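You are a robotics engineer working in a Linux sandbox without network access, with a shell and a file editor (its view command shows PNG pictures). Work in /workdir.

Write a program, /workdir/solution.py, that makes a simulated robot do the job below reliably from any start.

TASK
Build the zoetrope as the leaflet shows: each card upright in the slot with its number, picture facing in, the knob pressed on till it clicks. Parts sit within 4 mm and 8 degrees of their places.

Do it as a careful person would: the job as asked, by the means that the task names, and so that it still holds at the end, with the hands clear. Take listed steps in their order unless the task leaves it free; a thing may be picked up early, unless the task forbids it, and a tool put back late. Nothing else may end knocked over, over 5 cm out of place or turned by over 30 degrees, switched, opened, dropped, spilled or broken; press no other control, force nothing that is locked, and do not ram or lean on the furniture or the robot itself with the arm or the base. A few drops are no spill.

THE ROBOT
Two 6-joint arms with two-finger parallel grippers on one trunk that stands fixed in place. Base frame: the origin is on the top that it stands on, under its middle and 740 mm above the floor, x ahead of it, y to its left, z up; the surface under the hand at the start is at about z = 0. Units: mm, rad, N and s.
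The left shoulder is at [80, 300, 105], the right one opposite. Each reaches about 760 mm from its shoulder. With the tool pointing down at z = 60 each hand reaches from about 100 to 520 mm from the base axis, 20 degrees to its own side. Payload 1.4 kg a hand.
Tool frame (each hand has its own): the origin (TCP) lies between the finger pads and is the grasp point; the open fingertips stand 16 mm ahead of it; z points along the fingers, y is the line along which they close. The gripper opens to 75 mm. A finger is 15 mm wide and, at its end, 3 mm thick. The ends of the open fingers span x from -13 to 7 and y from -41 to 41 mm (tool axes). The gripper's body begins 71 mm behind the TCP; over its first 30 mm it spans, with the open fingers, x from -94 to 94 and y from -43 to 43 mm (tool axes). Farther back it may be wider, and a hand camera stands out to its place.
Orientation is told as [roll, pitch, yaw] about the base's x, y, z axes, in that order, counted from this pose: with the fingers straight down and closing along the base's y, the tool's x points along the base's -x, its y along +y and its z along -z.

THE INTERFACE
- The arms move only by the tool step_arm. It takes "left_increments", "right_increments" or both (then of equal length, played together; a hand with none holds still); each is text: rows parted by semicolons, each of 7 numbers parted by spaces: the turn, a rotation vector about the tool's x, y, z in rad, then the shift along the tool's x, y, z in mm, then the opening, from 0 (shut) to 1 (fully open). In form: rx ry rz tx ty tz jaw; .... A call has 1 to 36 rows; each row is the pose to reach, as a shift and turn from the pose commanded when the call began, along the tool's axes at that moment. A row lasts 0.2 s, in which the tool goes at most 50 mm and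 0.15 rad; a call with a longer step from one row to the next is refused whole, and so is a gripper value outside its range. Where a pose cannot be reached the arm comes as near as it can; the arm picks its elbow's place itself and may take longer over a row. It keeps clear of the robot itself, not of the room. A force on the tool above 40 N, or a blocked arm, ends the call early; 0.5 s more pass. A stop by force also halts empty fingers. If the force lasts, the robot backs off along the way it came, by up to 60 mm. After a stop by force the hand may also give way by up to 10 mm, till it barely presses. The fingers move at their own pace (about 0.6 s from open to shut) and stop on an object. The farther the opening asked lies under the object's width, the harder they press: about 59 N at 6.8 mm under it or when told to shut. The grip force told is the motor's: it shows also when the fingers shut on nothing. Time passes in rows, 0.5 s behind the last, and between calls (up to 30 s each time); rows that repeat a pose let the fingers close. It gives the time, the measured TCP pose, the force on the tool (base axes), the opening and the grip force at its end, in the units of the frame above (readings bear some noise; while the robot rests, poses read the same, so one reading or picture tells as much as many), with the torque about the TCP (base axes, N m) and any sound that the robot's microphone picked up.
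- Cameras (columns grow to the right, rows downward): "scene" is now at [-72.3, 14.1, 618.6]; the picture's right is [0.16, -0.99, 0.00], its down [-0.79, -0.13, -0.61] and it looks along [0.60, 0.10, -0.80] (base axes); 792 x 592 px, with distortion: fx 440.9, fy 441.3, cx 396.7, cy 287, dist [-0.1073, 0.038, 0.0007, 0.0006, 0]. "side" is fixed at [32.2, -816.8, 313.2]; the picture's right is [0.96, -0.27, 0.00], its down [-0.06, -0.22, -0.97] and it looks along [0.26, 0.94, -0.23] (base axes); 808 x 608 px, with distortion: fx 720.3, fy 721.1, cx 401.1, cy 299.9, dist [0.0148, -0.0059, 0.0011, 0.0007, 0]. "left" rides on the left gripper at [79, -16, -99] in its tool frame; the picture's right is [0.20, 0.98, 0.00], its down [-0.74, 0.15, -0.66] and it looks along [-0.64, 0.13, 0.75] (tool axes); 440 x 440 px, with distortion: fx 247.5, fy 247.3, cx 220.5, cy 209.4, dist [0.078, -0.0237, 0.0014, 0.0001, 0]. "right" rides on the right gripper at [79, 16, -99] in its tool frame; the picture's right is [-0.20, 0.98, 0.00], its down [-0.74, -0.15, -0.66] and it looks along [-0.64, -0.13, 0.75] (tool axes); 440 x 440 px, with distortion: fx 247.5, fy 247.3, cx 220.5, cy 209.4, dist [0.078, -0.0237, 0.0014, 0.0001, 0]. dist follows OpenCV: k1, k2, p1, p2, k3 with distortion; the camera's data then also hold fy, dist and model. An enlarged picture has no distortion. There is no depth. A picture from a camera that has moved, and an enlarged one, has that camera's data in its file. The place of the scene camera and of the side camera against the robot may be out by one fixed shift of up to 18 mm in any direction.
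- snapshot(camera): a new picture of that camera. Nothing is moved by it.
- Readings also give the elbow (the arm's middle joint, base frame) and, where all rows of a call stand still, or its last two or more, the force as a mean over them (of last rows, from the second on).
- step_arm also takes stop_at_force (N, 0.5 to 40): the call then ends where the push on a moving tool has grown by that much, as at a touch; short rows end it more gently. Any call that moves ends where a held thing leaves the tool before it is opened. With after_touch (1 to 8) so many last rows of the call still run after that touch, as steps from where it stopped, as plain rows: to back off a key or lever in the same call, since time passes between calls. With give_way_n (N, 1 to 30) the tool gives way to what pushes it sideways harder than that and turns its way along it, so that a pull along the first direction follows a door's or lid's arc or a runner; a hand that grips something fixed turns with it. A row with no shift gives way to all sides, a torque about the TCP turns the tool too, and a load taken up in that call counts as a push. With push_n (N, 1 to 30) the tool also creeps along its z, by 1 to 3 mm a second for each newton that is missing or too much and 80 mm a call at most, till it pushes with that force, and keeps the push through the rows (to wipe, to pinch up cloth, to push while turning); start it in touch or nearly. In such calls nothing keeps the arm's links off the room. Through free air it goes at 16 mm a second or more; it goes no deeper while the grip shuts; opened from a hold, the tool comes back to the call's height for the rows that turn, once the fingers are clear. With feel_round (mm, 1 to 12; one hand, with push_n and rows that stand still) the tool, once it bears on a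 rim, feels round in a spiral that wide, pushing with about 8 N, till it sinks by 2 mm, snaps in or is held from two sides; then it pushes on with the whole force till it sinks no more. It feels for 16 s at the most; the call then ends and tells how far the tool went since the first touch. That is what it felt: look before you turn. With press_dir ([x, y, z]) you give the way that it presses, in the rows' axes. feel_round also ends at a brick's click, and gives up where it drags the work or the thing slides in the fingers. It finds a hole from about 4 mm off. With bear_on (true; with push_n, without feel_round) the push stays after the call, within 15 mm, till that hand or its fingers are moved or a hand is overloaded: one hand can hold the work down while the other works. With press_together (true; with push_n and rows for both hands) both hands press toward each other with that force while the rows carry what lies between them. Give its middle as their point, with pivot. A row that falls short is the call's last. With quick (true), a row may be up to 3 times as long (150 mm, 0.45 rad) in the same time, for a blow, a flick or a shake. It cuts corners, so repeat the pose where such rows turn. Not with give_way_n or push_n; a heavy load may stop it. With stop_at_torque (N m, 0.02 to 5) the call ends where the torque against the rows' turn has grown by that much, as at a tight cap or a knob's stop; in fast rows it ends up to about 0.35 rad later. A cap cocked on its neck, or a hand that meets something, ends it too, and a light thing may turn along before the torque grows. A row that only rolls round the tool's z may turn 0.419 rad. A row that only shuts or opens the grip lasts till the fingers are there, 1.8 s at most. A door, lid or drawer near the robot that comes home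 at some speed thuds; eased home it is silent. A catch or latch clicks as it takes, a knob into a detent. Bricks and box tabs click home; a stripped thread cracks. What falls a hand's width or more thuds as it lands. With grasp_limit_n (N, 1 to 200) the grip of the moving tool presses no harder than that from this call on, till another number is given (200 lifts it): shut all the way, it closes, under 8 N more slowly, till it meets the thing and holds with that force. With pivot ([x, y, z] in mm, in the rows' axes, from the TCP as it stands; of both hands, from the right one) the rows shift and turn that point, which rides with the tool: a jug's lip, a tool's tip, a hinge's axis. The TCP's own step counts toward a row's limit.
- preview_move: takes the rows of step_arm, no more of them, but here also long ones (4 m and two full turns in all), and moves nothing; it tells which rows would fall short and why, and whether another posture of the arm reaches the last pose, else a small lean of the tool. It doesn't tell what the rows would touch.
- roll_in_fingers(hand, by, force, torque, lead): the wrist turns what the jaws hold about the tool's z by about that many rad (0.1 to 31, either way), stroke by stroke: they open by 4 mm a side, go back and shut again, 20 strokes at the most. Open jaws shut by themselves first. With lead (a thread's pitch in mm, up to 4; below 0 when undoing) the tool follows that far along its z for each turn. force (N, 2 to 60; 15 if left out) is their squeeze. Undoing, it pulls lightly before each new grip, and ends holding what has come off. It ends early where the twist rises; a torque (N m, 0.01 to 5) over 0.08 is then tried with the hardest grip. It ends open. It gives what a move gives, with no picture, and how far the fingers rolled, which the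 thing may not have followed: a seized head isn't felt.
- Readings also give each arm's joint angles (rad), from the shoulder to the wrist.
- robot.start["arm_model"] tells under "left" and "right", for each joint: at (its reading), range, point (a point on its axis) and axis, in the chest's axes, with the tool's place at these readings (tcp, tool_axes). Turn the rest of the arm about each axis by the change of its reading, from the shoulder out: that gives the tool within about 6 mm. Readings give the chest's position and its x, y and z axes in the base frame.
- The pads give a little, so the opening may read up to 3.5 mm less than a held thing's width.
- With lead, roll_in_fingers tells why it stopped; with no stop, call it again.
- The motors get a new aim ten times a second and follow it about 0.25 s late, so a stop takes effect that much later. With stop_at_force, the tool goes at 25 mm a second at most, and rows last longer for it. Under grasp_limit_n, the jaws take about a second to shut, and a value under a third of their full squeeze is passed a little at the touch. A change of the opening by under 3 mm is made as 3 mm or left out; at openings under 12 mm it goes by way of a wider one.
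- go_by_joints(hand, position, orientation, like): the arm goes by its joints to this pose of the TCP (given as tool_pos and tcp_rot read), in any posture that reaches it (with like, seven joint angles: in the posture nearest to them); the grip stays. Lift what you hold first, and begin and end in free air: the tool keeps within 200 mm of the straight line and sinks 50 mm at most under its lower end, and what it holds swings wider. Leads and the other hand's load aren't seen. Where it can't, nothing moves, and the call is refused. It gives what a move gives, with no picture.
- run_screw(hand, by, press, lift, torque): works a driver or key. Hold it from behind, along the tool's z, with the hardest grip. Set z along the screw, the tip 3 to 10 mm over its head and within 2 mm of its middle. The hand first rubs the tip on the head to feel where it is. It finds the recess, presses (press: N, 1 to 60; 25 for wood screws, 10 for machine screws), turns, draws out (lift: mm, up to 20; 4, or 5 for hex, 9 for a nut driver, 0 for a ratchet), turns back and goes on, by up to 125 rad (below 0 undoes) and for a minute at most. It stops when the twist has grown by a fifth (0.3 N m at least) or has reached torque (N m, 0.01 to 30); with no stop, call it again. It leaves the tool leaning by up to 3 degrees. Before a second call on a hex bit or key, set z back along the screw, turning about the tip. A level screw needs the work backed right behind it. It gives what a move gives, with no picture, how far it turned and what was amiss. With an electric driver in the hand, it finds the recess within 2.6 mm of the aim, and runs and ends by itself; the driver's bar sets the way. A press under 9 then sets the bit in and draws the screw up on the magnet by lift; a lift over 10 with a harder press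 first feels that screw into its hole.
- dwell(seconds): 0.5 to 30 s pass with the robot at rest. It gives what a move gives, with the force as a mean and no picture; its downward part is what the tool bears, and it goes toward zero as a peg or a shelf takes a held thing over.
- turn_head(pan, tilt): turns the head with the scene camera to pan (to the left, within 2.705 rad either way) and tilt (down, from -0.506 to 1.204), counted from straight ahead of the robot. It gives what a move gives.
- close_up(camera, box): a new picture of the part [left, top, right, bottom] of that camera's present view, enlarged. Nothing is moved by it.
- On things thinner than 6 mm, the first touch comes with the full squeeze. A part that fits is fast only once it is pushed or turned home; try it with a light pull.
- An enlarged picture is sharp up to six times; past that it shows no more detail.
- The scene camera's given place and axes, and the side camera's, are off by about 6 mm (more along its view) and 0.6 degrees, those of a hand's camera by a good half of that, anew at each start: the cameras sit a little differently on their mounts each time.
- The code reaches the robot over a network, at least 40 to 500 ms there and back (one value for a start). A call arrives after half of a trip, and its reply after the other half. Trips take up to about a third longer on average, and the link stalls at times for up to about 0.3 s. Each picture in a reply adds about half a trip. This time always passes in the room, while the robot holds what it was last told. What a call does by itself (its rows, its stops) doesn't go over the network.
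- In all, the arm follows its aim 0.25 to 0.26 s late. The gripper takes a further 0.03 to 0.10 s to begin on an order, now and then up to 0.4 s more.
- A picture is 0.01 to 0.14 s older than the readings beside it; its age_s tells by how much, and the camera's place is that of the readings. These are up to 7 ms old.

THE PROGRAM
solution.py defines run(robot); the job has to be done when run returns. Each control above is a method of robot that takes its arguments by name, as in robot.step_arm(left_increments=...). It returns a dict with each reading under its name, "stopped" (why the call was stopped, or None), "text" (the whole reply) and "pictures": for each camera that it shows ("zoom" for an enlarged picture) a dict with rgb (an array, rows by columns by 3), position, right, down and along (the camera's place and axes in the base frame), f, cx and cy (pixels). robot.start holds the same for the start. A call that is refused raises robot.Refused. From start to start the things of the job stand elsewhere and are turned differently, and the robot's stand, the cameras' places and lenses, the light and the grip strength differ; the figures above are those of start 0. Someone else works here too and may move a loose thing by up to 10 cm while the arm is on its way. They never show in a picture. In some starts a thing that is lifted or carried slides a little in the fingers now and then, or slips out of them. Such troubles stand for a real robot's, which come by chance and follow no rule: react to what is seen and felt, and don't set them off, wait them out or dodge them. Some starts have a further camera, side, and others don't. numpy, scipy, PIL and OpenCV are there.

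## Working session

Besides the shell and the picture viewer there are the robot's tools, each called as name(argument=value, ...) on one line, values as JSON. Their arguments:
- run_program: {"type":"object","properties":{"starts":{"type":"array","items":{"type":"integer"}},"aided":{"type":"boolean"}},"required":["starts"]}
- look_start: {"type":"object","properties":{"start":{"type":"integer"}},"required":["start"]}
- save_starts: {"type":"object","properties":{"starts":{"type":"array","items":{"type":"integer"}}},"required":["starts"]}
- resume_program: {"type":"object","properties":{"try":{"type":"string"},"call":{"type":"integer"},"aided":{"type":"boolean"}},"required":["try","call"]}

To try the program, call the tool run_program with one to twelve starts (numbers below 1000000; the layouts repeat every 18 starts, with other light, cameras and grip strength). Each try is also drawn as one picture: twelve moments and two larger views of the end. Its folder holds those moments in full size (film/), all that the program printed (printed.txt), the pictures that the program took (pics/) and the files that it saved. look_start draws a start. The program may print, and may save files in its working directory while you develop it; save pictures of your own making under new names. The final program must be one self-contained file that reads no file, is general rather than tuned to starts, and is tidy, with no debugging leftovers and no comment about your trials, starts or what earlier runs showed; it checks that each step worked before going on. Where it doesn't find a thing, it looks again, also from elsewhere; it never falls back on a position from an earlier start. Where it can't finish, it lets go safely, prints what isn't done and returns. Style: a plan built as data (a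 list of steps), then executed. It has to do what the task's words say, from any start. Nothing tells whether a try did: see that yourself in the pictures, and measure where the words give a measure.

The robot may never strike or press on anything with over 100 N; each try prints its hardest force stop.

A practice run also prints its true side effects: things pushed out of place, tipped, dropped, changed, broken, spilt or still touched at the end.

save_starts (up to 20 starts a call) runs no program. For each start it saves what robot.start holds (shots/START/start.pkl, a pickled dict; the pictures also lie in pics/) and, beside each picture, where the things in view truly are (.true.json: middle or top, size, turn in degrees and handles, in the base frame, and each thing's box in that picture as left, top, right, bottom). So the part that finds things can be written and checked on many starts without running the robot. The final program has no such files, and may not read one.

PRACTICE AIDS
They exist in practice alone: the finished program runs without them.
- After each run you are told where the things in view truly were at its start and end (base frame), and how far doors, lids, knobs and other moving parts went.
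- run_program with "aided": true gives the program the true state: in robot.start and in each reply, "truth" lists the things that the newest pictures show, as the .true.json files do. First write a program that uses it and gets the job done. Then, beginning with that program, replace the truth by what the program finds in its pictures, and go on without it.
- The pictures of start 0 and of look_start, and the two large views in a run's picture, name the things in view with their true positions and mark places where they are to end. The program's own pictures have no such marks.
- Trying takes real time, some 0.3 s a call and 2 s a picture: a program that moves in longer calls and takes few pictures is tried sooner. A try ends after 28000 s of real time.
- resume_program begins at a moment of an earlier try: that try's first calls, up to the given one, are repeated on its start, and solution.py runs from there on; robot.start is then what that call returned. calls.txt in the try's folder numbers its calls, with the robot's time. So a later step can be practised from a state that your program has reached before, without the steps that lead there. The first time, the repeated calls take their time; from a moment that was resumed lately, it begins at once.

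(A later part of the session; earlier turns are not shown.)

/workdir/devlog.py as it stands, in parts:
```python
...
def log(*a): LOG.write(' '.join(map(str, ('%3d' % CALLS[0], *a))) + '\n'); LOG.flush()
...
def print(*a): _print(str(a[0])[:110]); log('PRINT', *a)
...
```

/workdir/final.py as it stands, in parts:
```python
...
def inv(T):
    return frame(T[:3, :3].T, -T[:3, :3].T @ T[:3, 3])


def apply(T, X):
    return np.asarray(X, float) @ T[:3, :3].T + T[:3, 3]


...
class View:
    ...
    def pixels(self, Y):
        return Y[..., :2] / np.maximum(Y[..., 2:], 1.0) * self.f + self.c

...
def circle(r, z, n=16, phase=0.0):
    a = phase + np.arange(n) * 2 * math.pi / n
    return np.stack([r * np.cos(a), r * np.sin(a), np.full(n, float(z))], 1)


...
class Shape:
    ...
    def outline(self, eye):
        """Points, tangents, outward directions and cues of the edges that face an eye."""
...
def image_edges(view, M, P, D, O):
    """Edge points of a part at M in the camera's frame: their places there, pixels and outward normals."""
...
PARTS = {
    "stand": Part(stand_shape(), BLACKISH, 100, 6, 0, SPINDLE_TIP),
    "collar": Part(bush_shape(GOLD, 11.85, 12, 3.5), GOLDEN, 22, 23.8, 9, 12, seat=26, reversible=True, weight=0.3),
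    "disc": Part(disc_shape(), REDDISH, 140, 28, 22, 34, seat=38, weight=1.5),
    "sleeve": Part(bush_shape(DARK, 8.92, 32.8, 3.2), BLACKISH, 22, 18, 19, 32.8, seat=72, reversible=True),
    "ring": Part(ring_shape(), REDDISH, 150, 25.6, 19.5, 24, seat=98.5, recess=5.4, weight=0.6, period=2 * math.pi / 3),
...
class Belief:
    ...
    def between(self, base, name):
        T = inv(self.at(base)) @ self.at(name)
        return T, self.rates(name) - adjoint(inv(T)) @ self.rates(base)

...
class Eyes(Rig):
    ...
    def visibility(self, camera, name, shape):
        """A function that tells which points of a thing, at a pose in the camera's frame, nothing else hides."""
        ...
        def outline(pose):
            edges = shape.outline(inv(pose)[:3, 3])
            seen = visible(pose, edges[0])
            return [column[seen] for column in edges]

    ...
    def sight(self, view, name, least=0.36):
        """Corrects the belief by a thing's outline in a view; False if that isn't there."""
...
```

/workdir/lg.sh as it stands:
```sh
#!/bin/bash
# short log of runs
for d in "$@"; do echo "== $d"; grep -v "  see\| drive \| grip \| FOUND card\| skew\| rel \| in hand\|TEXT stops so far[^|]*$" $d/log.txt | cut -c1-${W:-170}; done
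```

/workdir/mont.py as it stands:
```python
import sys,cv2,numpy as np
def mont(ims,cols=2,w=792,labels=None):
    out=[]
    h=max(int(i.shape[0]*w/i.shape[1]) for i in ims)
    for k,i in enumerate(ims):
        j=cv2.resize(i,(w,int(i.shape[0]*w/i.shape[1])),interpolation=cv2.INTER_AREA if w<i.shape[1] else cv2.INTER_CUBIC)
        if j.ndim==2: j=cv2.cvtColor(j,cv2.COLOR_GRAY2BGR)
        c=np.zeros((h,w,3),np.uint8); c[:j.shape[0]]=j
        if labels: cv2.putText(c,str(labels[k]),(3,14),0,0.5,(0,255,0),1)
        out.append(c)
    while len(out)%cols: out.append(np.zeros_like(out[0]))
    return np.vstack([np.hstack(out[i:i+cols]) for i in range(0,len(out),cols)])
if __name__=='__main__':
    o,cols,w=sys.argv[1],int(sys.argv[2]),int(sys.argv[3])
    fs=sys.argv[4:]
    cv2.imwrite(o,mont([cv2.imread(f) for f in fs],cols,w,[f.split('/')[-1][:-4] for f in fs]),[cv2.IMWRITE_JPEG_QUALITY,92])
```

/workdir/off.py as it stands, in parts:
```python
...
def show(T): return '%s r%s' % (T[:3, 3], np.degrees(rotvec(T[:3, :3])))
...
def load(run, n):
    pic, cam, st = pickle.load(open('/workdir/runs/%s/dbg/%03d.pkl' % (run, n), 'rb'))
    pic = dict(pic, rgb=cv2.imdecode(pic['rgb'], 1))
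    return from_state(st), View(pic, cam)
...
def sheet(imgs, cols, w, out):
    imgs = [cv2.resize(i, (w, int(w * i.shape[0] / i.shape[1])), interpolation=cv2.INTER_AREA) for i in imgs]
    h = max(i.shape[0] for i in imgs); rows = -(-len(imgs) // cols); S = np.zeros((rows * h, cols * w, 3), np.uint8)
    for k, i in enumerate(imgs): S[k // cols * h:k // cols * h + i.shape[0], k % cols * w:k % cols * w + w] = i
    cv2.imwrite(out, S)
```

```bash
cd /workdir && for s in 0 1 3 10; do W=190 ./lg.sh runs/017_start$s | awk '/SAVED 7/{f=1} f||/==/' | grep -v "SAVED\|TEXT stopped" | sed 's/ q \[.*//; s/stand card . in its slot://'; done
```

```text
== runs/017_start0
124 PICK card 1 right  cost 6.9 lean 25 at [ 352.6 -320.8    9.8]
131 DROPPING card 1 12 35
132 TEXT heard: thud ['stopped', 'text', 'heard', 'pictures']
133 PRINT  the card 1 is not in the fingers
136 REFOUND card 1 [ 300.4 -151.8   11.1] tilt 90 yaw -94 picture card [-1.6  1.2 -0.9] 90 28.0
140 REFOUND card 1 [ 286.5 -164.7   18.5] tilt 83 yaw -137 picture card [-15.5 -11.7   6.5] 90 28.0
141 CLOSER card 1 [ 286.5 -164.7   18.5] tilt 83 yaw -137 picture card [-15.5 -11.7   6.5] 90 28.0
141 PICK card 1 right edges cost 7.7 lean 66 at [ 317.  -168.8   14.5]
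144 PRINT  the card 1 is not where it was
151 REFOUND card 1 [ 265.5 -190.4   40.8] tilt 2 yaw 153 picture card [  5.5 -13.4  -0.2] 0 -90.0
151 PRINT  the card 1 lies where no hand can take it
157 REFOUND card 1 [ 35.  -19.1  25.9] tilt 13 yaw 0
161 PRINT  the card 1 doesn't show from close by
175 REFOUND card 1 [ 354.2 -175.9   40.7] tilt 0 yaw 3 picture card [-0.8  1.1 -0.3] 0 -90.0
177 TURN -45
190 PICK card 1 left  cost 7.3 lean 40 at [ 354.1 -175.8    9.7]
198 PRINT  the card 1 is not where it was
199 PICK card 2 left  cost 5.1 lean 35 at [ 258.9 -177.9   10. ]
228 TURN -60
238 PICK card 3 right  cost 7.9 lean 30 at [ 449.3 -176.9   10.1]
245 DROPPING card 3 6 14
246 TEXT heard: thud ['stopped', 'text', 'heard', 'pictures']
246 PRINT  the card 3 is not in the fingers
253 REFOUND card 3 [ 300.8 -153.4   11.7] tilt 90 yaw -110 picture card [-1.2 -0.4 -0.3] 90 28.0
256 CLOSER card 3 [ 301.7 -153.4   11.9] tilt 90 yaw -95 picture card [-0.3 -0.4 -0.1] 90 28.0
256 PICK card 3 left edges cost 9.6 lean 54 at [ 316.4 -180.7   12. ]
271 MEET card 3 ('right', np.float64(14.3), '[ 333.8 -176.   155.7] r[  69.3  -43.4 -100.8]') 1s
282 TURN -135
307 PRINT  the slot of the card 3 is out of reach
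311 TURN -15
321 PRINT  the slot of the card 3 is out of reach
325 TURN 15
335 PRINT  the slot of the card 3 is out of reach
339 TURN -15
349 PRINT  the slot of the card 3 is out of reach
350 PRINT put down what the hands hold: the right arm can't reach
350 PRINT put down what the hands hold: the right arm can't reach
350 PRINT put down what the hands hold: the right arm can't reach
350 PRINT put down what the hands hold: the right arm can't reach
353 PRINT  the card 4 lies where no hand can take it
371 REFOUND card 4 [468.  -77.2  38.4] tilt 32 yaw 177 picture card [ 4.   2.8 -0.6] 26 -94.0
371 PRINT  the left arm can't reach
374 PICK card 4 left  cost 17.4 lean 35 at [484.5 -78.   12.2]
407 END
== runs/017_start1
117 TURN -135
141 PICK card 1 right  cost 7.4 lean 10 at [ 352.4 -373.7    9.7]
147 DROPPING card 1 16 44
148 TEXT heard: thud ['stopped', 'text', 'heard', 'pictures']
149 PRINT  the card 1 is not in the fingers
170 REFOUND card 1 [ 294.8 -246.3   31.5] tilt 81 yaw 79 picture card [-1.2 -0.3 -0.5] 79 0.0
173 CLOSER card 1 [ 298.8 -237.4   33.7] tilt 80 yaw 76 picture card [2.8 8.6 1.7] 79 0.0
173 PRINT  the card 1 lies where no hand can take it
180 REFOUND card 1 [437.2 174.8  44. ] tilt 34 yaw -114 top ring [ 2.2  4.8 22. ] 0 -90.0
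184 PRINT  the card 1 doesn't show from close by
200 REFOUND card 1 [ 9.5 42.6 31.5] tilt 166 yaw 96
205 PRINT  the card 1 doesn't show from close by
212 REFOUND card 1 [282.5 102.3  40.5] tilt 23 yaw -166
216 PRINT  the card 1 doesn't show from close by
216 PICK card 2 right  cost 8.1 lean 10 at [ 259.3 -228.7   10.4]
285 STOPPED stopped in row 8 (right hand): the force on the tool passed its limit at 44 N (the readings are from after the stop); the commanded pose is now the measured one
285 TEXT stops so far: 1, the hardest at 44 N | stopped in row 8 (right hand): the force on the tool passed its limit at 44 N (the readings are from after the stop); the commanded pose is no
285 PRINT  the right arm stopped: stopped in row 8 (right hand): the force on the tool passed its limit at 44 N (the readings are from after the stop); the commanded
295 PRINT  the card 2 is not over its slot
304 PRINT  the card 2 is not over its slot
313 PRINT  the card 2 is not over its slot
343 PICK card 3 right  cost 8.9 lean 10 at [ 448.2 -230.5   10.4]
349 DROPPING card 3 24 42
350 TEXT heard: thud | stops so far: 1, the hardest at 44 N ['stopped', 'text', 'heard', 'stops so far', 'pictures']
352 PRINT  the card 3 is not in the fingers
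376 REFOUND card 3 [ 295.2 -251.    30.2] tilt 79 yaw 78 picture card [-0.8 -6.  -1.8] 79 -13.0
379 CLOSER card 3 [ 297.  -233.3   34.2] tilt 80 yaw 77 picture card [ 1.  11.7  2.2] 79 -13.0
379 TURN -135
403 PICK card 3 right  cost 9.4 lean 30 at [ 326.4 -241.8   28.6]
437 TURN -105
449 PICK card 4 right  cost 7.6 lean 10 at [ 257.  -374.6   11.1]
477 SKEW card 2 1.91 [2.7 0.9 5.2] r[ 1.9 -1.7 -0.8]
483 END
== runs/017_start3
128 TURN -45
132 PRINT  the disc can't be turned
133 TURN -45
149 PICK card 1 right  cost 8.6 lean 25 at [ 360.9 -319.     9.6]
156 DROPPING card 1 5 18
157 TEXT heard: thud ['stopped', 'text', 'heard', 'pictures']
157 PRINT  the card 1 is not in the fingers
168 REFOUND card 1 [ 452.3 -321.9   40.5] tilt 0 yaw 180 picture card [ 2.3 -0.9 -0.5] 0 -90.0
168 PICK card 1 right  cost 8.3 lean 25 at [ 452.3 -321.9    9.5]
171 PRINT  the card 1 is not where it was
174 REFOUND card 1 [ 448.7 -323.    40.6] tilt 0 yaw 180 picture card [-1.3 -2.  -0.4] 0 -90.0
174 PICK card 1 right  cost 11.4 lean 40 at [ 448.7 -323.     9.6]
176 PRINT  the card 1 is not where it was
179 REFOUND card 1 [ 412.9 -333.    25.6] tilt 90 yaw -7 picture card [-2.1 -1.  -0.4] 90 144.0
182 CLOSER card 1 [ 412.5 -332.2   25.8] tilt 90 yaw -7 picture card [-2.5 -0.2 -0.2] 90 144.0
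182 TURN -135
205 PICK card 1 right  cost 8.4 lean 45 at [ 416.3 -301.2   25.7]
208 PRINT  the fingers don't get round the card 1 that way
209 TURN -60
220 PICK card 2 left  cost 6.1 lean 35 at [ 259.4 -175.2    9.8]
276 PRINT  the card 2 doesn't go into its slot
314 TURN -45
325 PICK card 3 right  cost 8.3 lean 35 at [ 450.5 -176.4    8.4]
331 DROPPING card 3 6 14
332 TEXT heard: thud ['stopped', 'text', 'heard', 'pictures']
333 PRINT  the card 3 is not in the fingers
360 REFOUND card 3 [ 453.1 -100.5   39.6] tilt 1 yaw -6 picture card [ 3.1  4.5 -1.4] 0 -90.0
360 PICK card 3 right  cost 7.9 lean 35 at [ 453.3 -100.9    8.6]
367 PRINT  the card 3 is not where it was
392 REFOUND card 3 [ 358.8 -174.1   39.5] tilt 180 yaw -1 picture card [ 3.8  2.9 -1.5] 0 -90.0
396 PRINT  the card 3 doesn't show from close by
401 REFOUND card 3 [ 682.1 -310.    29.7] tilt 3 yaw 108
403 TURN -150
424 PICK card 3 right  cost 10.2 lean 45 at [ 681.7 -311.3   -1.3]
427 PRINT  the card 3 is not where it was
449 REFOUND card 3 [ 466.5 -121.9   24.6] tilt 90 yaw -5 picture card [ 3.5  6.1 -1.4] 90 150.0
452 CLOSER card 3 [ 466.6 -124.7   24.9] tilt 90 yaw -5 picture card [ 3.6  3.3 -1.1] 90 150.0
454 PICK card 3 right  cost 4.9 lean 120 at [ 463.9 -155.6   25. ]
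461 MEET card 3 ('left', np.float64(11.5), '[ 236.  -164.3  164. ] r[-67.3 -36.6 -17.5]') 1s
476 TURN -75
488 TEXT left hand out of reach, approached as far as the arm can: row 8 (row 8: the arm would meet the other arm; short by 7.0 mm and 0.052 rad) ['stopped', 'text', 'left hand out of reach,
488 PRINT  the left arm stopped: out of reach
490 PRINT put down what the hands hold: the left arm can't reach
490 PRINT put down what the hands hold: the left arm can't reach
490 PRINT put down what the hands hold: the left arm can't reach
490 PRINT put down what the hands hold: the left arm can't reach
493 PICK card 4 right  cost 9.6 lean 35 at [ 258.6 -318.5   10.2]
518 END
== runs/017_start10
175 PICK card 1 right  cost 7.9 lean 45 at [ 353.7 -121.3   10.2]
182 DROPPING card 1 5 18
183 TEXT heard: thud ['stopped', 'text', 'heard', 'pictures']
183 PRINT  the card 1 is not in the fingers
186 REFOUND card 1 [ 417.5 -126.6   14.4] tilt 90 yaw -139 picture card [ 0.5 -2.6 -2.6] 90 -138.0
190 REFOUND card 1 [ 411.7 -127.1   18. ] tilt 90 yaw 42 picture card [-5.3 -3.1  1. ] 90 -138.0
191 CLOSER card 1 [ 414.  -126.3   15. ] tilt 90 yaw 42 picture card [-3.  -2.3 -2. ] 90 -138.0
191 PRINT  the card 1 lies where no hand can take it
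203 REFOUND card 1 [ 444.  -124.9   41.5] tilt 0 yaw -0 picture card [-6.  -3.9  0.5] 0 -89.0
205 PICK card 1 right  cost 8.5 lean 45 at [ 444.  -124.9   10.5]
210 PRINT  the card 1 is not where it was
213 REFOUND card 1 [ 385.3 -108.5   32.5] tilt 53 yaw -72
217 REFOUND card 1 [ 412.6 -127.5   17.3] tilt 90 yaw 42 picture card [-4.4 -3.5  0.3] 90 -138.0
218 CLOSER card 1 [ 412.5 -127.8   16.7] tilt 90 yaw 42 picture card [-4.5 -3.8 -0.3] 90 -138.0
218 PRINT  the card 1 lies where no hand can take it
220 REFOUND card 1 [ 419.6 -144.9   23.3] tilt 118 yaw 131 picture card [  2.6 -20.9   6.3] 90 -138.0
224 REFOUND card 1 [ 423.9 -118.8   26.8] tilt 100 yaw 44 picture card [6.9 5.2 9.8] 90 -138.0
225 CLOSER card 1 [ 423.9 -118.8   26.8] tilt 100 yaw 44 picture card [6.9 5.2 9.8] 90 -138.0
225 PICK card 1 right  cost 28.7 lean 90 at [ 439.7 -144.9   32.3]
227 PRINT  the card 1 is not where it was
228 TURN -135
249 PICK card 2 left  cost 6.0 lean 15 at [255.9  21.7  10.4]
276 SKEW card 2 3.10 [ 0.3 -1.1  8. ] r[-4.8  3.7  4.4]
279 SKEW card 2 3.20 [ 0.3 -1.2  8.3] r[-5.   3.8  4.5]
279 PICK card 2 left  cost 7.6 lean 10 at [302.  263.8  60. ]
306 SKEW card 2 3.13 [ 0.2 -1.1  8.1] r[-4.8  3.8  5. ]
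309 SKEW card 2 3.28 [ 0.3 -2.   8.5] r[-5.3  4.6  8.1]
309 PICK card 2 left  cost 7.8 lean 10 at [302.3 264.2  60.3]
332 SKEW card 2 3.68 [ 0.3 -1.5  9.5] r[-5.7  4.7  5.5]
335 SKEW card 2 3.49 [ 0.3 -1.2  9.1] r[-5.1  4.4  5.6]
335 TURN -15
347 PICK card 2 left  cost 6.2 lean 15 at [312.  276.4  60.8]
370 PICK card 3 left  cost 6.5 lean 35 at [446.7  18.2  10.4]
379 DROPPING card 3 17 31
380 TEXT heard: thud ['stopped', 'text', 'heard', 'pictures']
380 PRINT  the card 3 is not in the fingers
387 REFOUND card 3 [237.7 210.1  12.2] tilt 90 yaw -14 picture card [-1.3  0.1  0.2] 90 -174.0
390 CLOSER card 3 [238.4 210.2  11.9] tilt 90 yaw 12 picture card [-0.6  0.2 -0.1] 90 -174.0
390 PICK card 3 left edges cost 6.3 lean 90 at [241.2 179.3  11.9]
399 MEET card 3 None 1s
406 PRINT  the card 3 can't be handed over
410 PICK card 3 left edges cost 6.6 lean 90 at [240.9 179.9  11.2]
418 MEET card 3 None 0s
425 PRINT  the card 3 can't be handed over
429 PRINT  the card 3 lies where no hand can take it
435 REFOUND card 3 [237.1 211.8  12.3] tilt 90 yaw -14 picture card [-0.9 -0.2  0.3] 90 -173.0
438 CLOSER card 3 [237.6 212.   11.9] tilt 90 yaw 23 picture card [-0.4 -0.  -0.1] 90 -173.0
438 PICK card 3 left edges cost 6.3 lean 90 at [240.5 181.1  11.9]
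446 MEET card 3 None 0s
453 PRINT  the card 3 can't be handed over
457 PICK card 4 left  cost 4.8 lean 30 at [ 253.6 -122.8   10.7]
483 END
```

```bash
cd /workdir && awk '$1>=256 && $1<=279' runs/017_start10/log.txt | grep -v "see+ .* disc" | sed 's/ dq \[[^]]*\]//; s/ [0-9.]*s$//' | cut -c1-150; D=runs/017_start10/dbg; python3 mont.py v/m.png 3 500 $(ls $D/*.jpg | awk -F/ '{n=$NF+0} n>=258 && n<=276')
```

```text
256   see left card 2 score 0.78/0.77 n 163 sur 3.3 step [0.5 0.2 0.5] [-0.1  0.   0. ]
256   see left board nothing
257  grip left 0 -> 2.2 35.2
258  drive left by [ 0.3  0.  30. ] short [-0.3 -1.8  1.1] F [1.4, -1.0, -1.7] w 2.2
258  in hand [ 0.1 -2.2  0.3] r[-0.3 -0.  -0.1]
259  drive left by [ 22.7 239.8  41.4] short [-0.1  0.4  0.1] F [-0.9, 0.0, -0.8] w 2.2
260  drive right by [191.5 531.8 -54.4] short [-0.2  0.4 -0.9] F [-3.8, -2.4, -4.3] w 74.7
263   see scene disc score 0.72/0.69 n 490 sur 2.9 step [-0.8  0.2  2.2] [ 0.2  0.2 -0. ]
263   see left disc score 0.59/0.57 n 443 sur 0.9 step [ 0.9  1.8 -1.6] [0.5 0.3 0.2]
263   see right disc score 0.59/0.60 n 680 sur 0.8 step [-1.   5.1  1.5] [0.7 0.2 0.1]
263   see right card 2 nothing
263   see+ right card 2 nothing
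263   see scene card 2 score 0.72/0.70 n 94 sur 1.2 step [ 1.1  0.2 -0.5] [ 3.1 -1.9  1.2]
263   see left card 2 score 0.75/0.72 n 126 sur 1.2 step [-0.8 -0.2  0.6] [-0.4  0.2 -0.2]
264  drive left by [ 23.6  -7.3 -18.3] short [ 0.1  0.5 -0. ] F [-1.0, 2.0, -0.1] w 2.2
267   see scene disc score 0.69/0.67 n 425 sur 0.4 step [-0.2  0.1  0.4] [-0.1  0.  -0. ]
267   see left disc score 0.63/0.61 n 506 sur 2.4 step [-0.6 -1.7  0.5] [-0.   0.1 -0.2]
267   see right disc score 0.68/0.69 n 673 sur 0.3 step [-0.1  0.1  0. ] [0.  0.1 0.1]
267   see right card 2 score 0.66/0.66 n 54 sur 6.5 step [-0.7 -1.   0.1] [-2.   1.2 -0.7]
267   see+ right card 2 score 0.66/0.65 n 55 sur 5.5 step [-4.7 -7.5  1. ] [-9.4  5.7 -1.3]
267   see scene card 2 score 0.66/0.61 n 95 sur 5.6 step [ 1.   0.9 -0.5] [-0.8 -0.1 -0.2]
267   see+ scene card 2 score 0.75/0.60 n 93 sur 4.3 step [4.6 3.1 1.9] [ 1.4 -4.1  0.1]
267  rel card 2 [-0.  -0.2 12.4] r[ 2.5  0.5 -0.1] 0.54
268  drive left by [ -1.2  -2.4 -12.3] short [ 0.1  0.1 -0.4] F [2.8, 0.0, 1.6] w 2.2
271   see scene disc score 0.72/0.71 n 334 sur 0.2 step [-0.1  0.   0.1] [ 0.1 -0.   0.5]
271   see left disc score 0.63/0.62 n 515 sur 0.1 step [-0.1  0.1  0.2] [ 0.1  0.1 -0. ]
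271   see right disc score 0.69/0.70 n 673 sur 2.3 step [ 0.5 -0.1  0.1] [ 0.1  0.  -0.1]
271   see right card 2 score 0.36/0.39 n 28 sur 0.2 step [ 0.1 -0.  -0.2] [-0.2  0.1 -0.1]
271   see+ right card 2 score 0.55/0.30 n 43 sur 19.1 step [-5.9 -5.6 13.5] [-10.7   9.2  -1.3]
271   see scene card 2 score 0.63/0.51 n 57 sur 1.0 step [ 0.5  0.1 -0.4] [-0.6  0.1 -0.3]
271   see+ scene card 2 score 0.64/0.52 n 57 sur 0.1 step [ 0.2 -0.  -0. ] [-0.6  0.2 -0.4]
271  rel card 2 [-0.   0.2  0.8] r[ 0.7 -0.1 -0.7] 0.89
272  grip left 15.2 -> 15.2 0.2
273  drive left by [ 0.3 -0.1 30. ] short [ 1.4 -0.5  0.3] F [2.5, -1.1, 1.7] w 15.2
276   see scene disc score 0.72/0.72 n 467 sur 0.1 step [-0.2 -0.1  0.2] [-0.  -0.   0.1]
276   see left disc score 0.62/0.59 n 518 sur 0.3 step [0.4 0.5 0.1] [ 0.  0. -0.]
276   see right disc score 0.70/0.71 n 675 sur 1.0 step [-0.4  0.1 -0. ] [0.1 0.  0. ]
276   see right card 2 score 0.52/0.42 n 58 sur 0.2 step [-0.3 -0.4  0.2] [-0.3  0.2  0. ]
276   see+ right card 2 score 0.53/0.42 n 63 sur 4.4 step [ 0.  -0.5  0.6] [ 6.4 -3.7  3.9]
276   see scene card 2 score 0.67/0.53 n 61 sur 0.9 step [ 0.3  0.1 -0.3] [-0.  -0.  -0.7]
276   see+ scene card 2 score 0.84/0.84 n 75 sur 9.9 step [0.7 2.7 8.4] [-7.1  0.4  4.8]
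276 SKEW card 2 3.10 [ 0.3 -1.1  8. ] r[-4.8  3.7  4.4]
279   see scene disc score 0.72/0.72 n 451 sur 0.1 step [-0.2 -0.1  0.2] [-0. -0.  0.]
279   see left disc score 0.61/0.58 n 519 sur 0.0 step [ 0.   0.  -0.1] [-0.  0. -0.]
279   see right disc score 0.68/0.69 n 674 sur 0.1 step [-0.1  0.   0. ] [ 0.  0. -0.]
279   see right card 2 score 0.29/0.21 n 44 sur 8.5 step [ 0.7  0.4 -1.1] [2.  5.2 0.1]
279   see+ right card 2 score 0.47/0.27 n 55 sur 4.9 step [-0.1  0.8  6.9] [-1.2  5.5 -3.7]
279   see scene card 2 score 0.85/0.85 n 73 sur 0.2 step [-0.4 -0.2  0.9] [ 0.1 -0.2  0.1]
279 SKEW card 2 3.20 [ 0.3 -1.2  8.3] r[-5.   3.8  4.5]
279 PICK card 2 left  cost 7.6 lean 10 at [302.  263.8  60. ] q [-0.1 -0.2  2.   1.2  0.2  1.3] to [301.7 262.6  51.8] [-0.1 -0.1  1.9  1.2  0.1  1.2]
```

View /workdir/v/m.png

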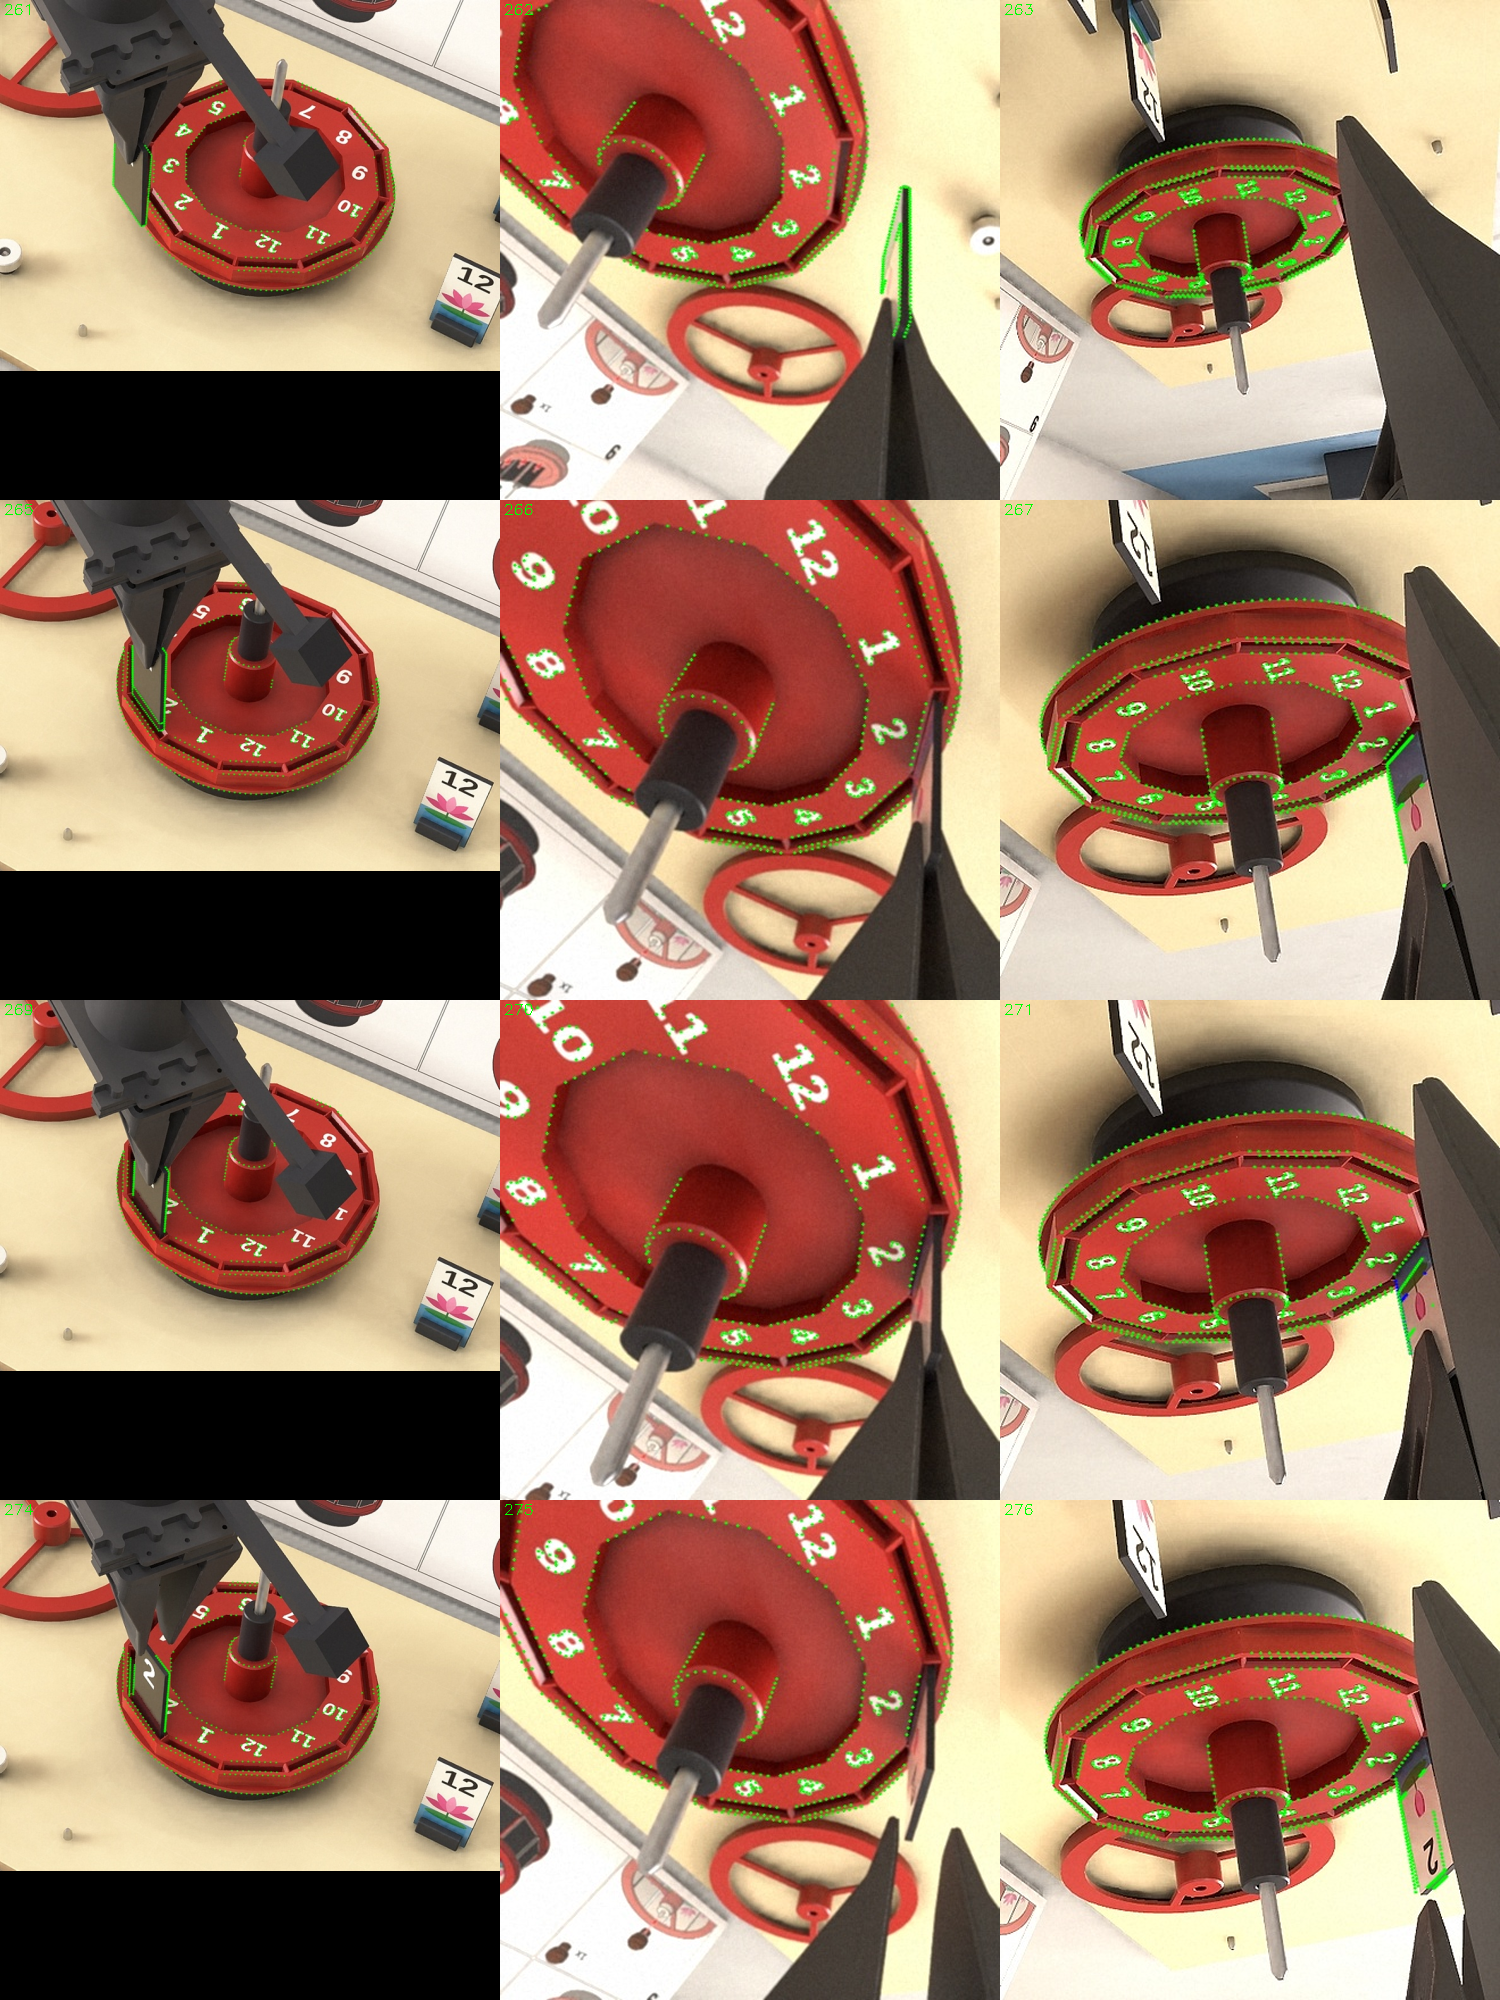

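```bash
cd /workdir && cat > seg.sh <<'EOF'
#!/bin/bash
# seg.sh run from to : condensed log segment
awk -v a=$2 -v b=$3 '$1>=a && $1<=b' runs/$1/log.txt | grep -v "see+ .* disc\|${X:-zzzz}" | sed 's/ dq \[[^]]*\]//; s/ [0-9.]*s$//; s/  */ /g; s/\[ /[/g; s/ \]/]/g; s/score //; s/step //' | cut -c1-150
EOF
cat > pic.sh <<'EOF'
#!/bin/bash
# pic.sh run cols width n n n ...
R=$1; C=$2; W=$3; shift 3; python3 mont.py v/m.png $C $W $(for n in "$@"; do printf "runs/$R/dbg/%03d.jpg " $n; done)
EOF
chmod +x seg.sh pic.sh; X="see .* disc" ./seg.sh 017_start1 222 245; grep " rel \|drive right" runs/017_start1/log.txt | awk '$1>245 && $1<300' | sed 's/ dq \[[^]]*\]//; s/ [0-9.]*s$//; s/  */ /g'; ./pic.sh 017_start1 3 450 226 227 228 230 231 232 234 235 236
```

```text
222 grip right 0 -> 2.1 50.0
223 drive right by [0.2 -0.2 30.] short [1.5 1.1 0.8] F [0.8, 0.6, -3.0] w 2.1
223 in hand [-0.3 0.3 1.1] r[-0.9 0.2 0.2]
225 drive right by [10.6 210.8 43.] short [-1.3 -1.9 0.7] F [-3.5, -2.2, -2.9] w 2.1
228 see scene card 2 0.90/0.89 n 97 sur 1.0 [-2.2 -0.2 2.8] [0.3 0.1 -0.5]
228 see left card 2 nothing
228 see+ left card 2 nothing
228 see right card 2 0.85/0.83 n 83 sur 0.6 [0.6 -0. -0.6] [-0.1 0.3 -0.1]
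229 drive right by [20. -1. -15.3] short [0.7 0.4 -0.3] F [-3.7, -3.8, -3.2] w 2.1
232 see scene card 2 0.88/0.87 n 97 sur 2.3 [-2. -0.2 2.7] [-0. -0.3 0.4]
232 see left card 2 nothing
232 see+ left card 2 nothing
232 rel card 2 [1.4 -0.7 13.3] r[-0. 0.3 0.5] 0.74
233 drive right by [1.7 -0.7 -0.6] short [-0.7 1. 0.1] F [-1.2, -1.0, -0.8] w 2.1
236 see scene card 2 0.92/0.74 n 100 sur 1.0 [-1.5 -0.1 2.1] [0. -0.2 0.]
236 see left card 2 nothing
236 see+ left card 2 0.47/0.42 n 40 sur 13.9 [1.9 18.3 7.7] [12.7 -1.8 -0.6]
236 rel card 2 [-1. 1.1 12.8] r[0.1 0.2 -0.] 0.72
237 drive right by [-0.8 1. -0.] short [0.3 0.3 0.3] F [-2.2, -3.0, -1.4] w 2.1
240 see scene card 2 0.92/0.87 n 98 sur 1.0 [-1. -0.4 2.] [0.1 -0.2 0.]
240 see left card 2 nothing
240 see+ left card 2 nothing
240 rel card 2 [-0.7 1.2 12.7] r[0.1 0.4 0.] 0.71
241 drive right by [-0.3 1.1 -0.] short [-0.5 -0.5 -0.6] F [-4.6, -5.1, -2.5] w 2.1
244 see scene card 2 0.93/0.84 n 96 sur 4.6 [-1.3 0.1 4.] [0. -0.3 0.1]
244 see left card 2 nothing
244 see+ left card 2 nothing
244 rel card 2 [-0.2 -1.2 14.9] r[-0.2 0. 0.1] 0.81
245 drive right by [-0.2 -0.8 -14.5] short [-0.9 -0.3 -8.2] F [0.2, 0.6, 18.9] w 2.1
248 rel card 2 [-1.4 -1.7 14.8] r[-1.6 -0.8 1. ] 0.92
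249 drive right by [-2.1 -0.1 -2.3] short [-0.8 -2.4 -3.5] F [1.1, 2.3, 12.7] w 2.1
252 rel card 2 [-1.1 -1.6 16.1] r[-0.9 0.1 0.1] 0.97
253 drive right by [-1. -0.8 -3.5] short [-0.8 -0.8 -3.2] F [2.2, 1.8, 15.0] w 2.1
256 rel card 2 [-1.1 -1.6 16.3] r[-0.6 0.4 -0.1] 0.99
257 drive right by [-0.7 -1. -3.6] short [-0.9 -0.6 -3.3] F [0.5, 0.8, 15.0] w 2.1
260 rel card 2 [-1.2 -1.6 16.3] r[-0.7 0.4 -0.3] 0.97
261 drive right by [-0.8 -0.9 -3.6] short [-1. -0.8 -3.2] F [-1.3, -1.1, 16.3] w 2.1
264 rel card 2 [-1.3 -1.6 16.4] r[-0.5 0.4 -0. ] 1.01
265 drive right by [ -0.6 -1.1 -15.9] short [ 1.1 0.1 -8.6] F [-0.6, 0.5, 33.4] w 2.1
268 rel card 2 [-0.8 -1.8 15.7] r[-2.4 0.7 0.7] 1.27
269 drive right by [-0.2 0.4 -3. ] short [-0.7 -1.9 -7.1] F [-1.4, -0.2, 23.5] w 2.1
272 rel card 2 [-1.5 -1.9 16.3] r[-0.2 1. 0.9] 1.10
273 drive right by [-0.7 -1.7 -3.6] short [-1.1 -1.9 -3.6] F [-0.6, 0.5, 26.1] w 2.1
276 rel card 2 [-1.4 -1.7 16.7] r[-0.9 0.4 1. ] 1.05
277 drive right by [-1.1 -0.9 -4.1] short [-1.1 -1.1 -3.8] F [0.1, 0.6, 25.5] w 2.1
280 rel card 2 [-1.3 -1.7 16.6] r[-0.9 0.5 0.3] 1.01
281 drive right by [-0.8 -0.8 -3.9] short [-1.3 -1.3 -3.4] F [-1.5, -0.2, 25.1] w 2.1
284 rel card 2 [-1.4 -1.6 16.4] r[-0.7 0.4 0.1] 1.04
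286 drive right by [ 0.3 -0.2 35. ] short [ 0.5 3.1 17.3] F [-3.9, -4.3, -2.4] w 2.1
288 drive right by [-25.7 3.4 -6.7] short [0.6 3.8 6.9] F [3.7, 2.8, 1.3] w 2.1
292 drive right by [27.3 1.5 2.8] short [4.8 2. 8.9] F [-4.9, -4.1, -3.4] w 2.1
295 rel card 2 [7.5 3.6 4.3] r[ 1.5 -1.8 0.1] 0.67
296 drive right by [ 0.3 -0.2 35. ] short [-0.3 1.5 6.2] F [-4.0, -5.1, -2.1] w 2.1
297 drive right by [-19.1 4.7 -2.7] short [0.5 2.1 2.6] F [-0.8, -2.2, -0.4] w 2.1
```

View /workdir/v/m.png

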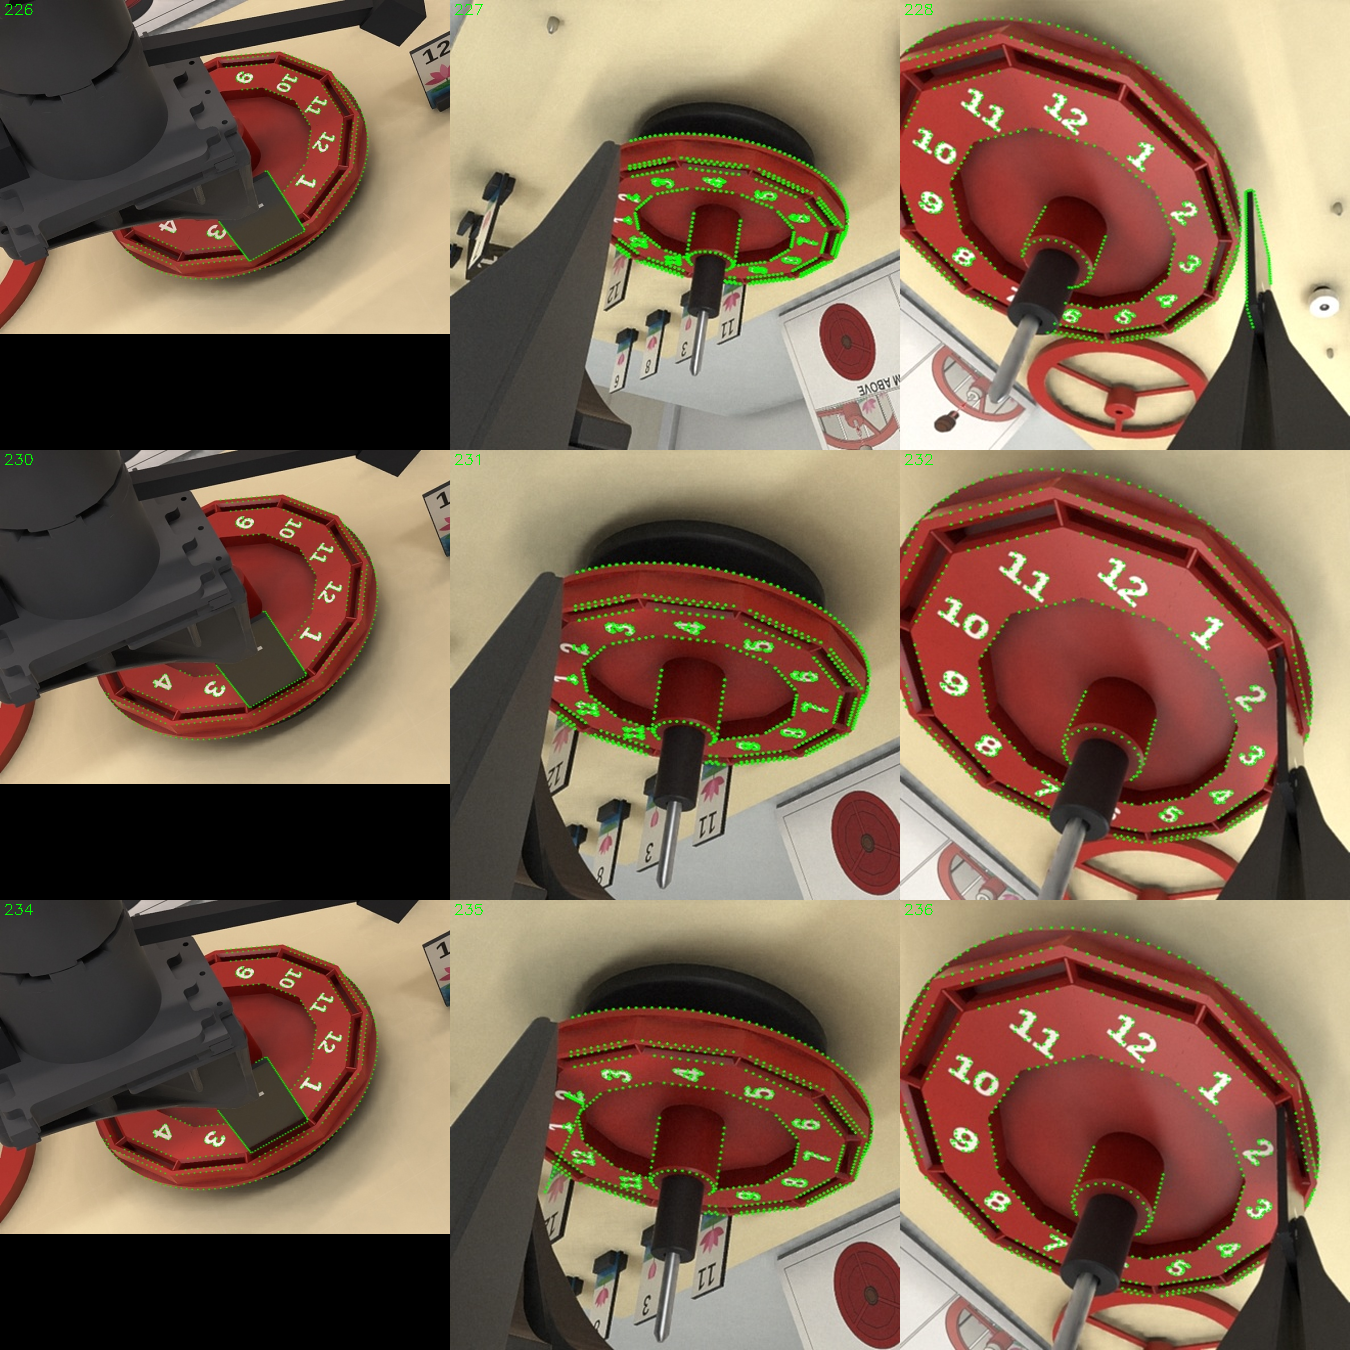

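```bash
cd /workdir && cat > ov.py <<'EOF'
# ov.py run name width cols pic:statepic ... : overlay of the belief (as it was at picture statepic) on picture pic, cropped
from off import *
run, name, w, cols = sys.argv[1], sys.argv[2], int(sys.argv[3]), int(sys.argv[4]); imgs = []
for a in sys.argv[5:]:
    n, *m = map(int, a.split(':'))
    s, v = load(run, n)
    if m:
        s2 = load(run, m[0])[0]; s.belief.place[name] = s2.belief.place[name]
    if 'disc' in s.belief.shape and s.belief.parent['disc'] == 'stand': s.sight(v, 'disc')
    M = s.belief.between(v.camera + ' camera', name)[0]; shape = PARTS[name].shape
    uv = v.pixels(apply(M, shape.cloud)); c = (uv.min(0) + uv.max(0)) / 2; h = np.ptp(uv, axis=0).max() * 0.62 + 4
    k = w / (2 * h); A = np.array([[k, 0, -(c[0] - h) * k], [0, k, -(c[1] - h) * k]])
    img = cv2.warpAffine(v.rgb[..., ::-1], A, (w, w), flags=cv2.INTER_CUBIC); img = (255 * (img / 255.) ** 0.7).astype(np.uint8)
    e = shape.outline(inv(M)[:3, 3]); p = image_edges(v, M, *e[:3])[1][s.visibility(v.camera, name, shape)(M, e[0])]
    for q in p @ A[:, :2].T + A[:, 2]: cv2.circle(img, tuple(np.round(q * 8).astype(int)), 7, (0, 255, 0), -1, cv2.LINE_AA, 3)
    cv2.putText(img, a, (3, 14), 0, 0.5, (255, 255, 0)); imgs.append(img)
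    print(a, show(s.belief.place[name]))
sheet(imgs, cols, w, 'v/m.png')
EOF
python3 ov.py 017_start1 "card 2" 380 4 226:230 228:230 230 232 242 244 246 248
```

```text
226:230 [ 8.4 -0.1 60.1] r[-122.3 -123.1    9.5]
228:230 [ 8.5 -0.  59.9] r[-122.4 -123.2    9.5]
230 [ 8.5 -0.  59.9] r[-122.3 -123.1    9.5]
232 [ 8.5 -0.  59.9] r[-122.4 -123.2    9.5]
242 [ 8.7 -0.2 59.4] r[-122.6 -122.7    9. ]
244 [ 8.7 -0.2 59.3] r[-122.6 -122.7    9. ]
246 [ 8.2 -0.3 57.7] r[-122.6 -122.6    8.8]
248 [ 8.3 -0.4 58. ] r[-122.5 -122.5    8.8]
```

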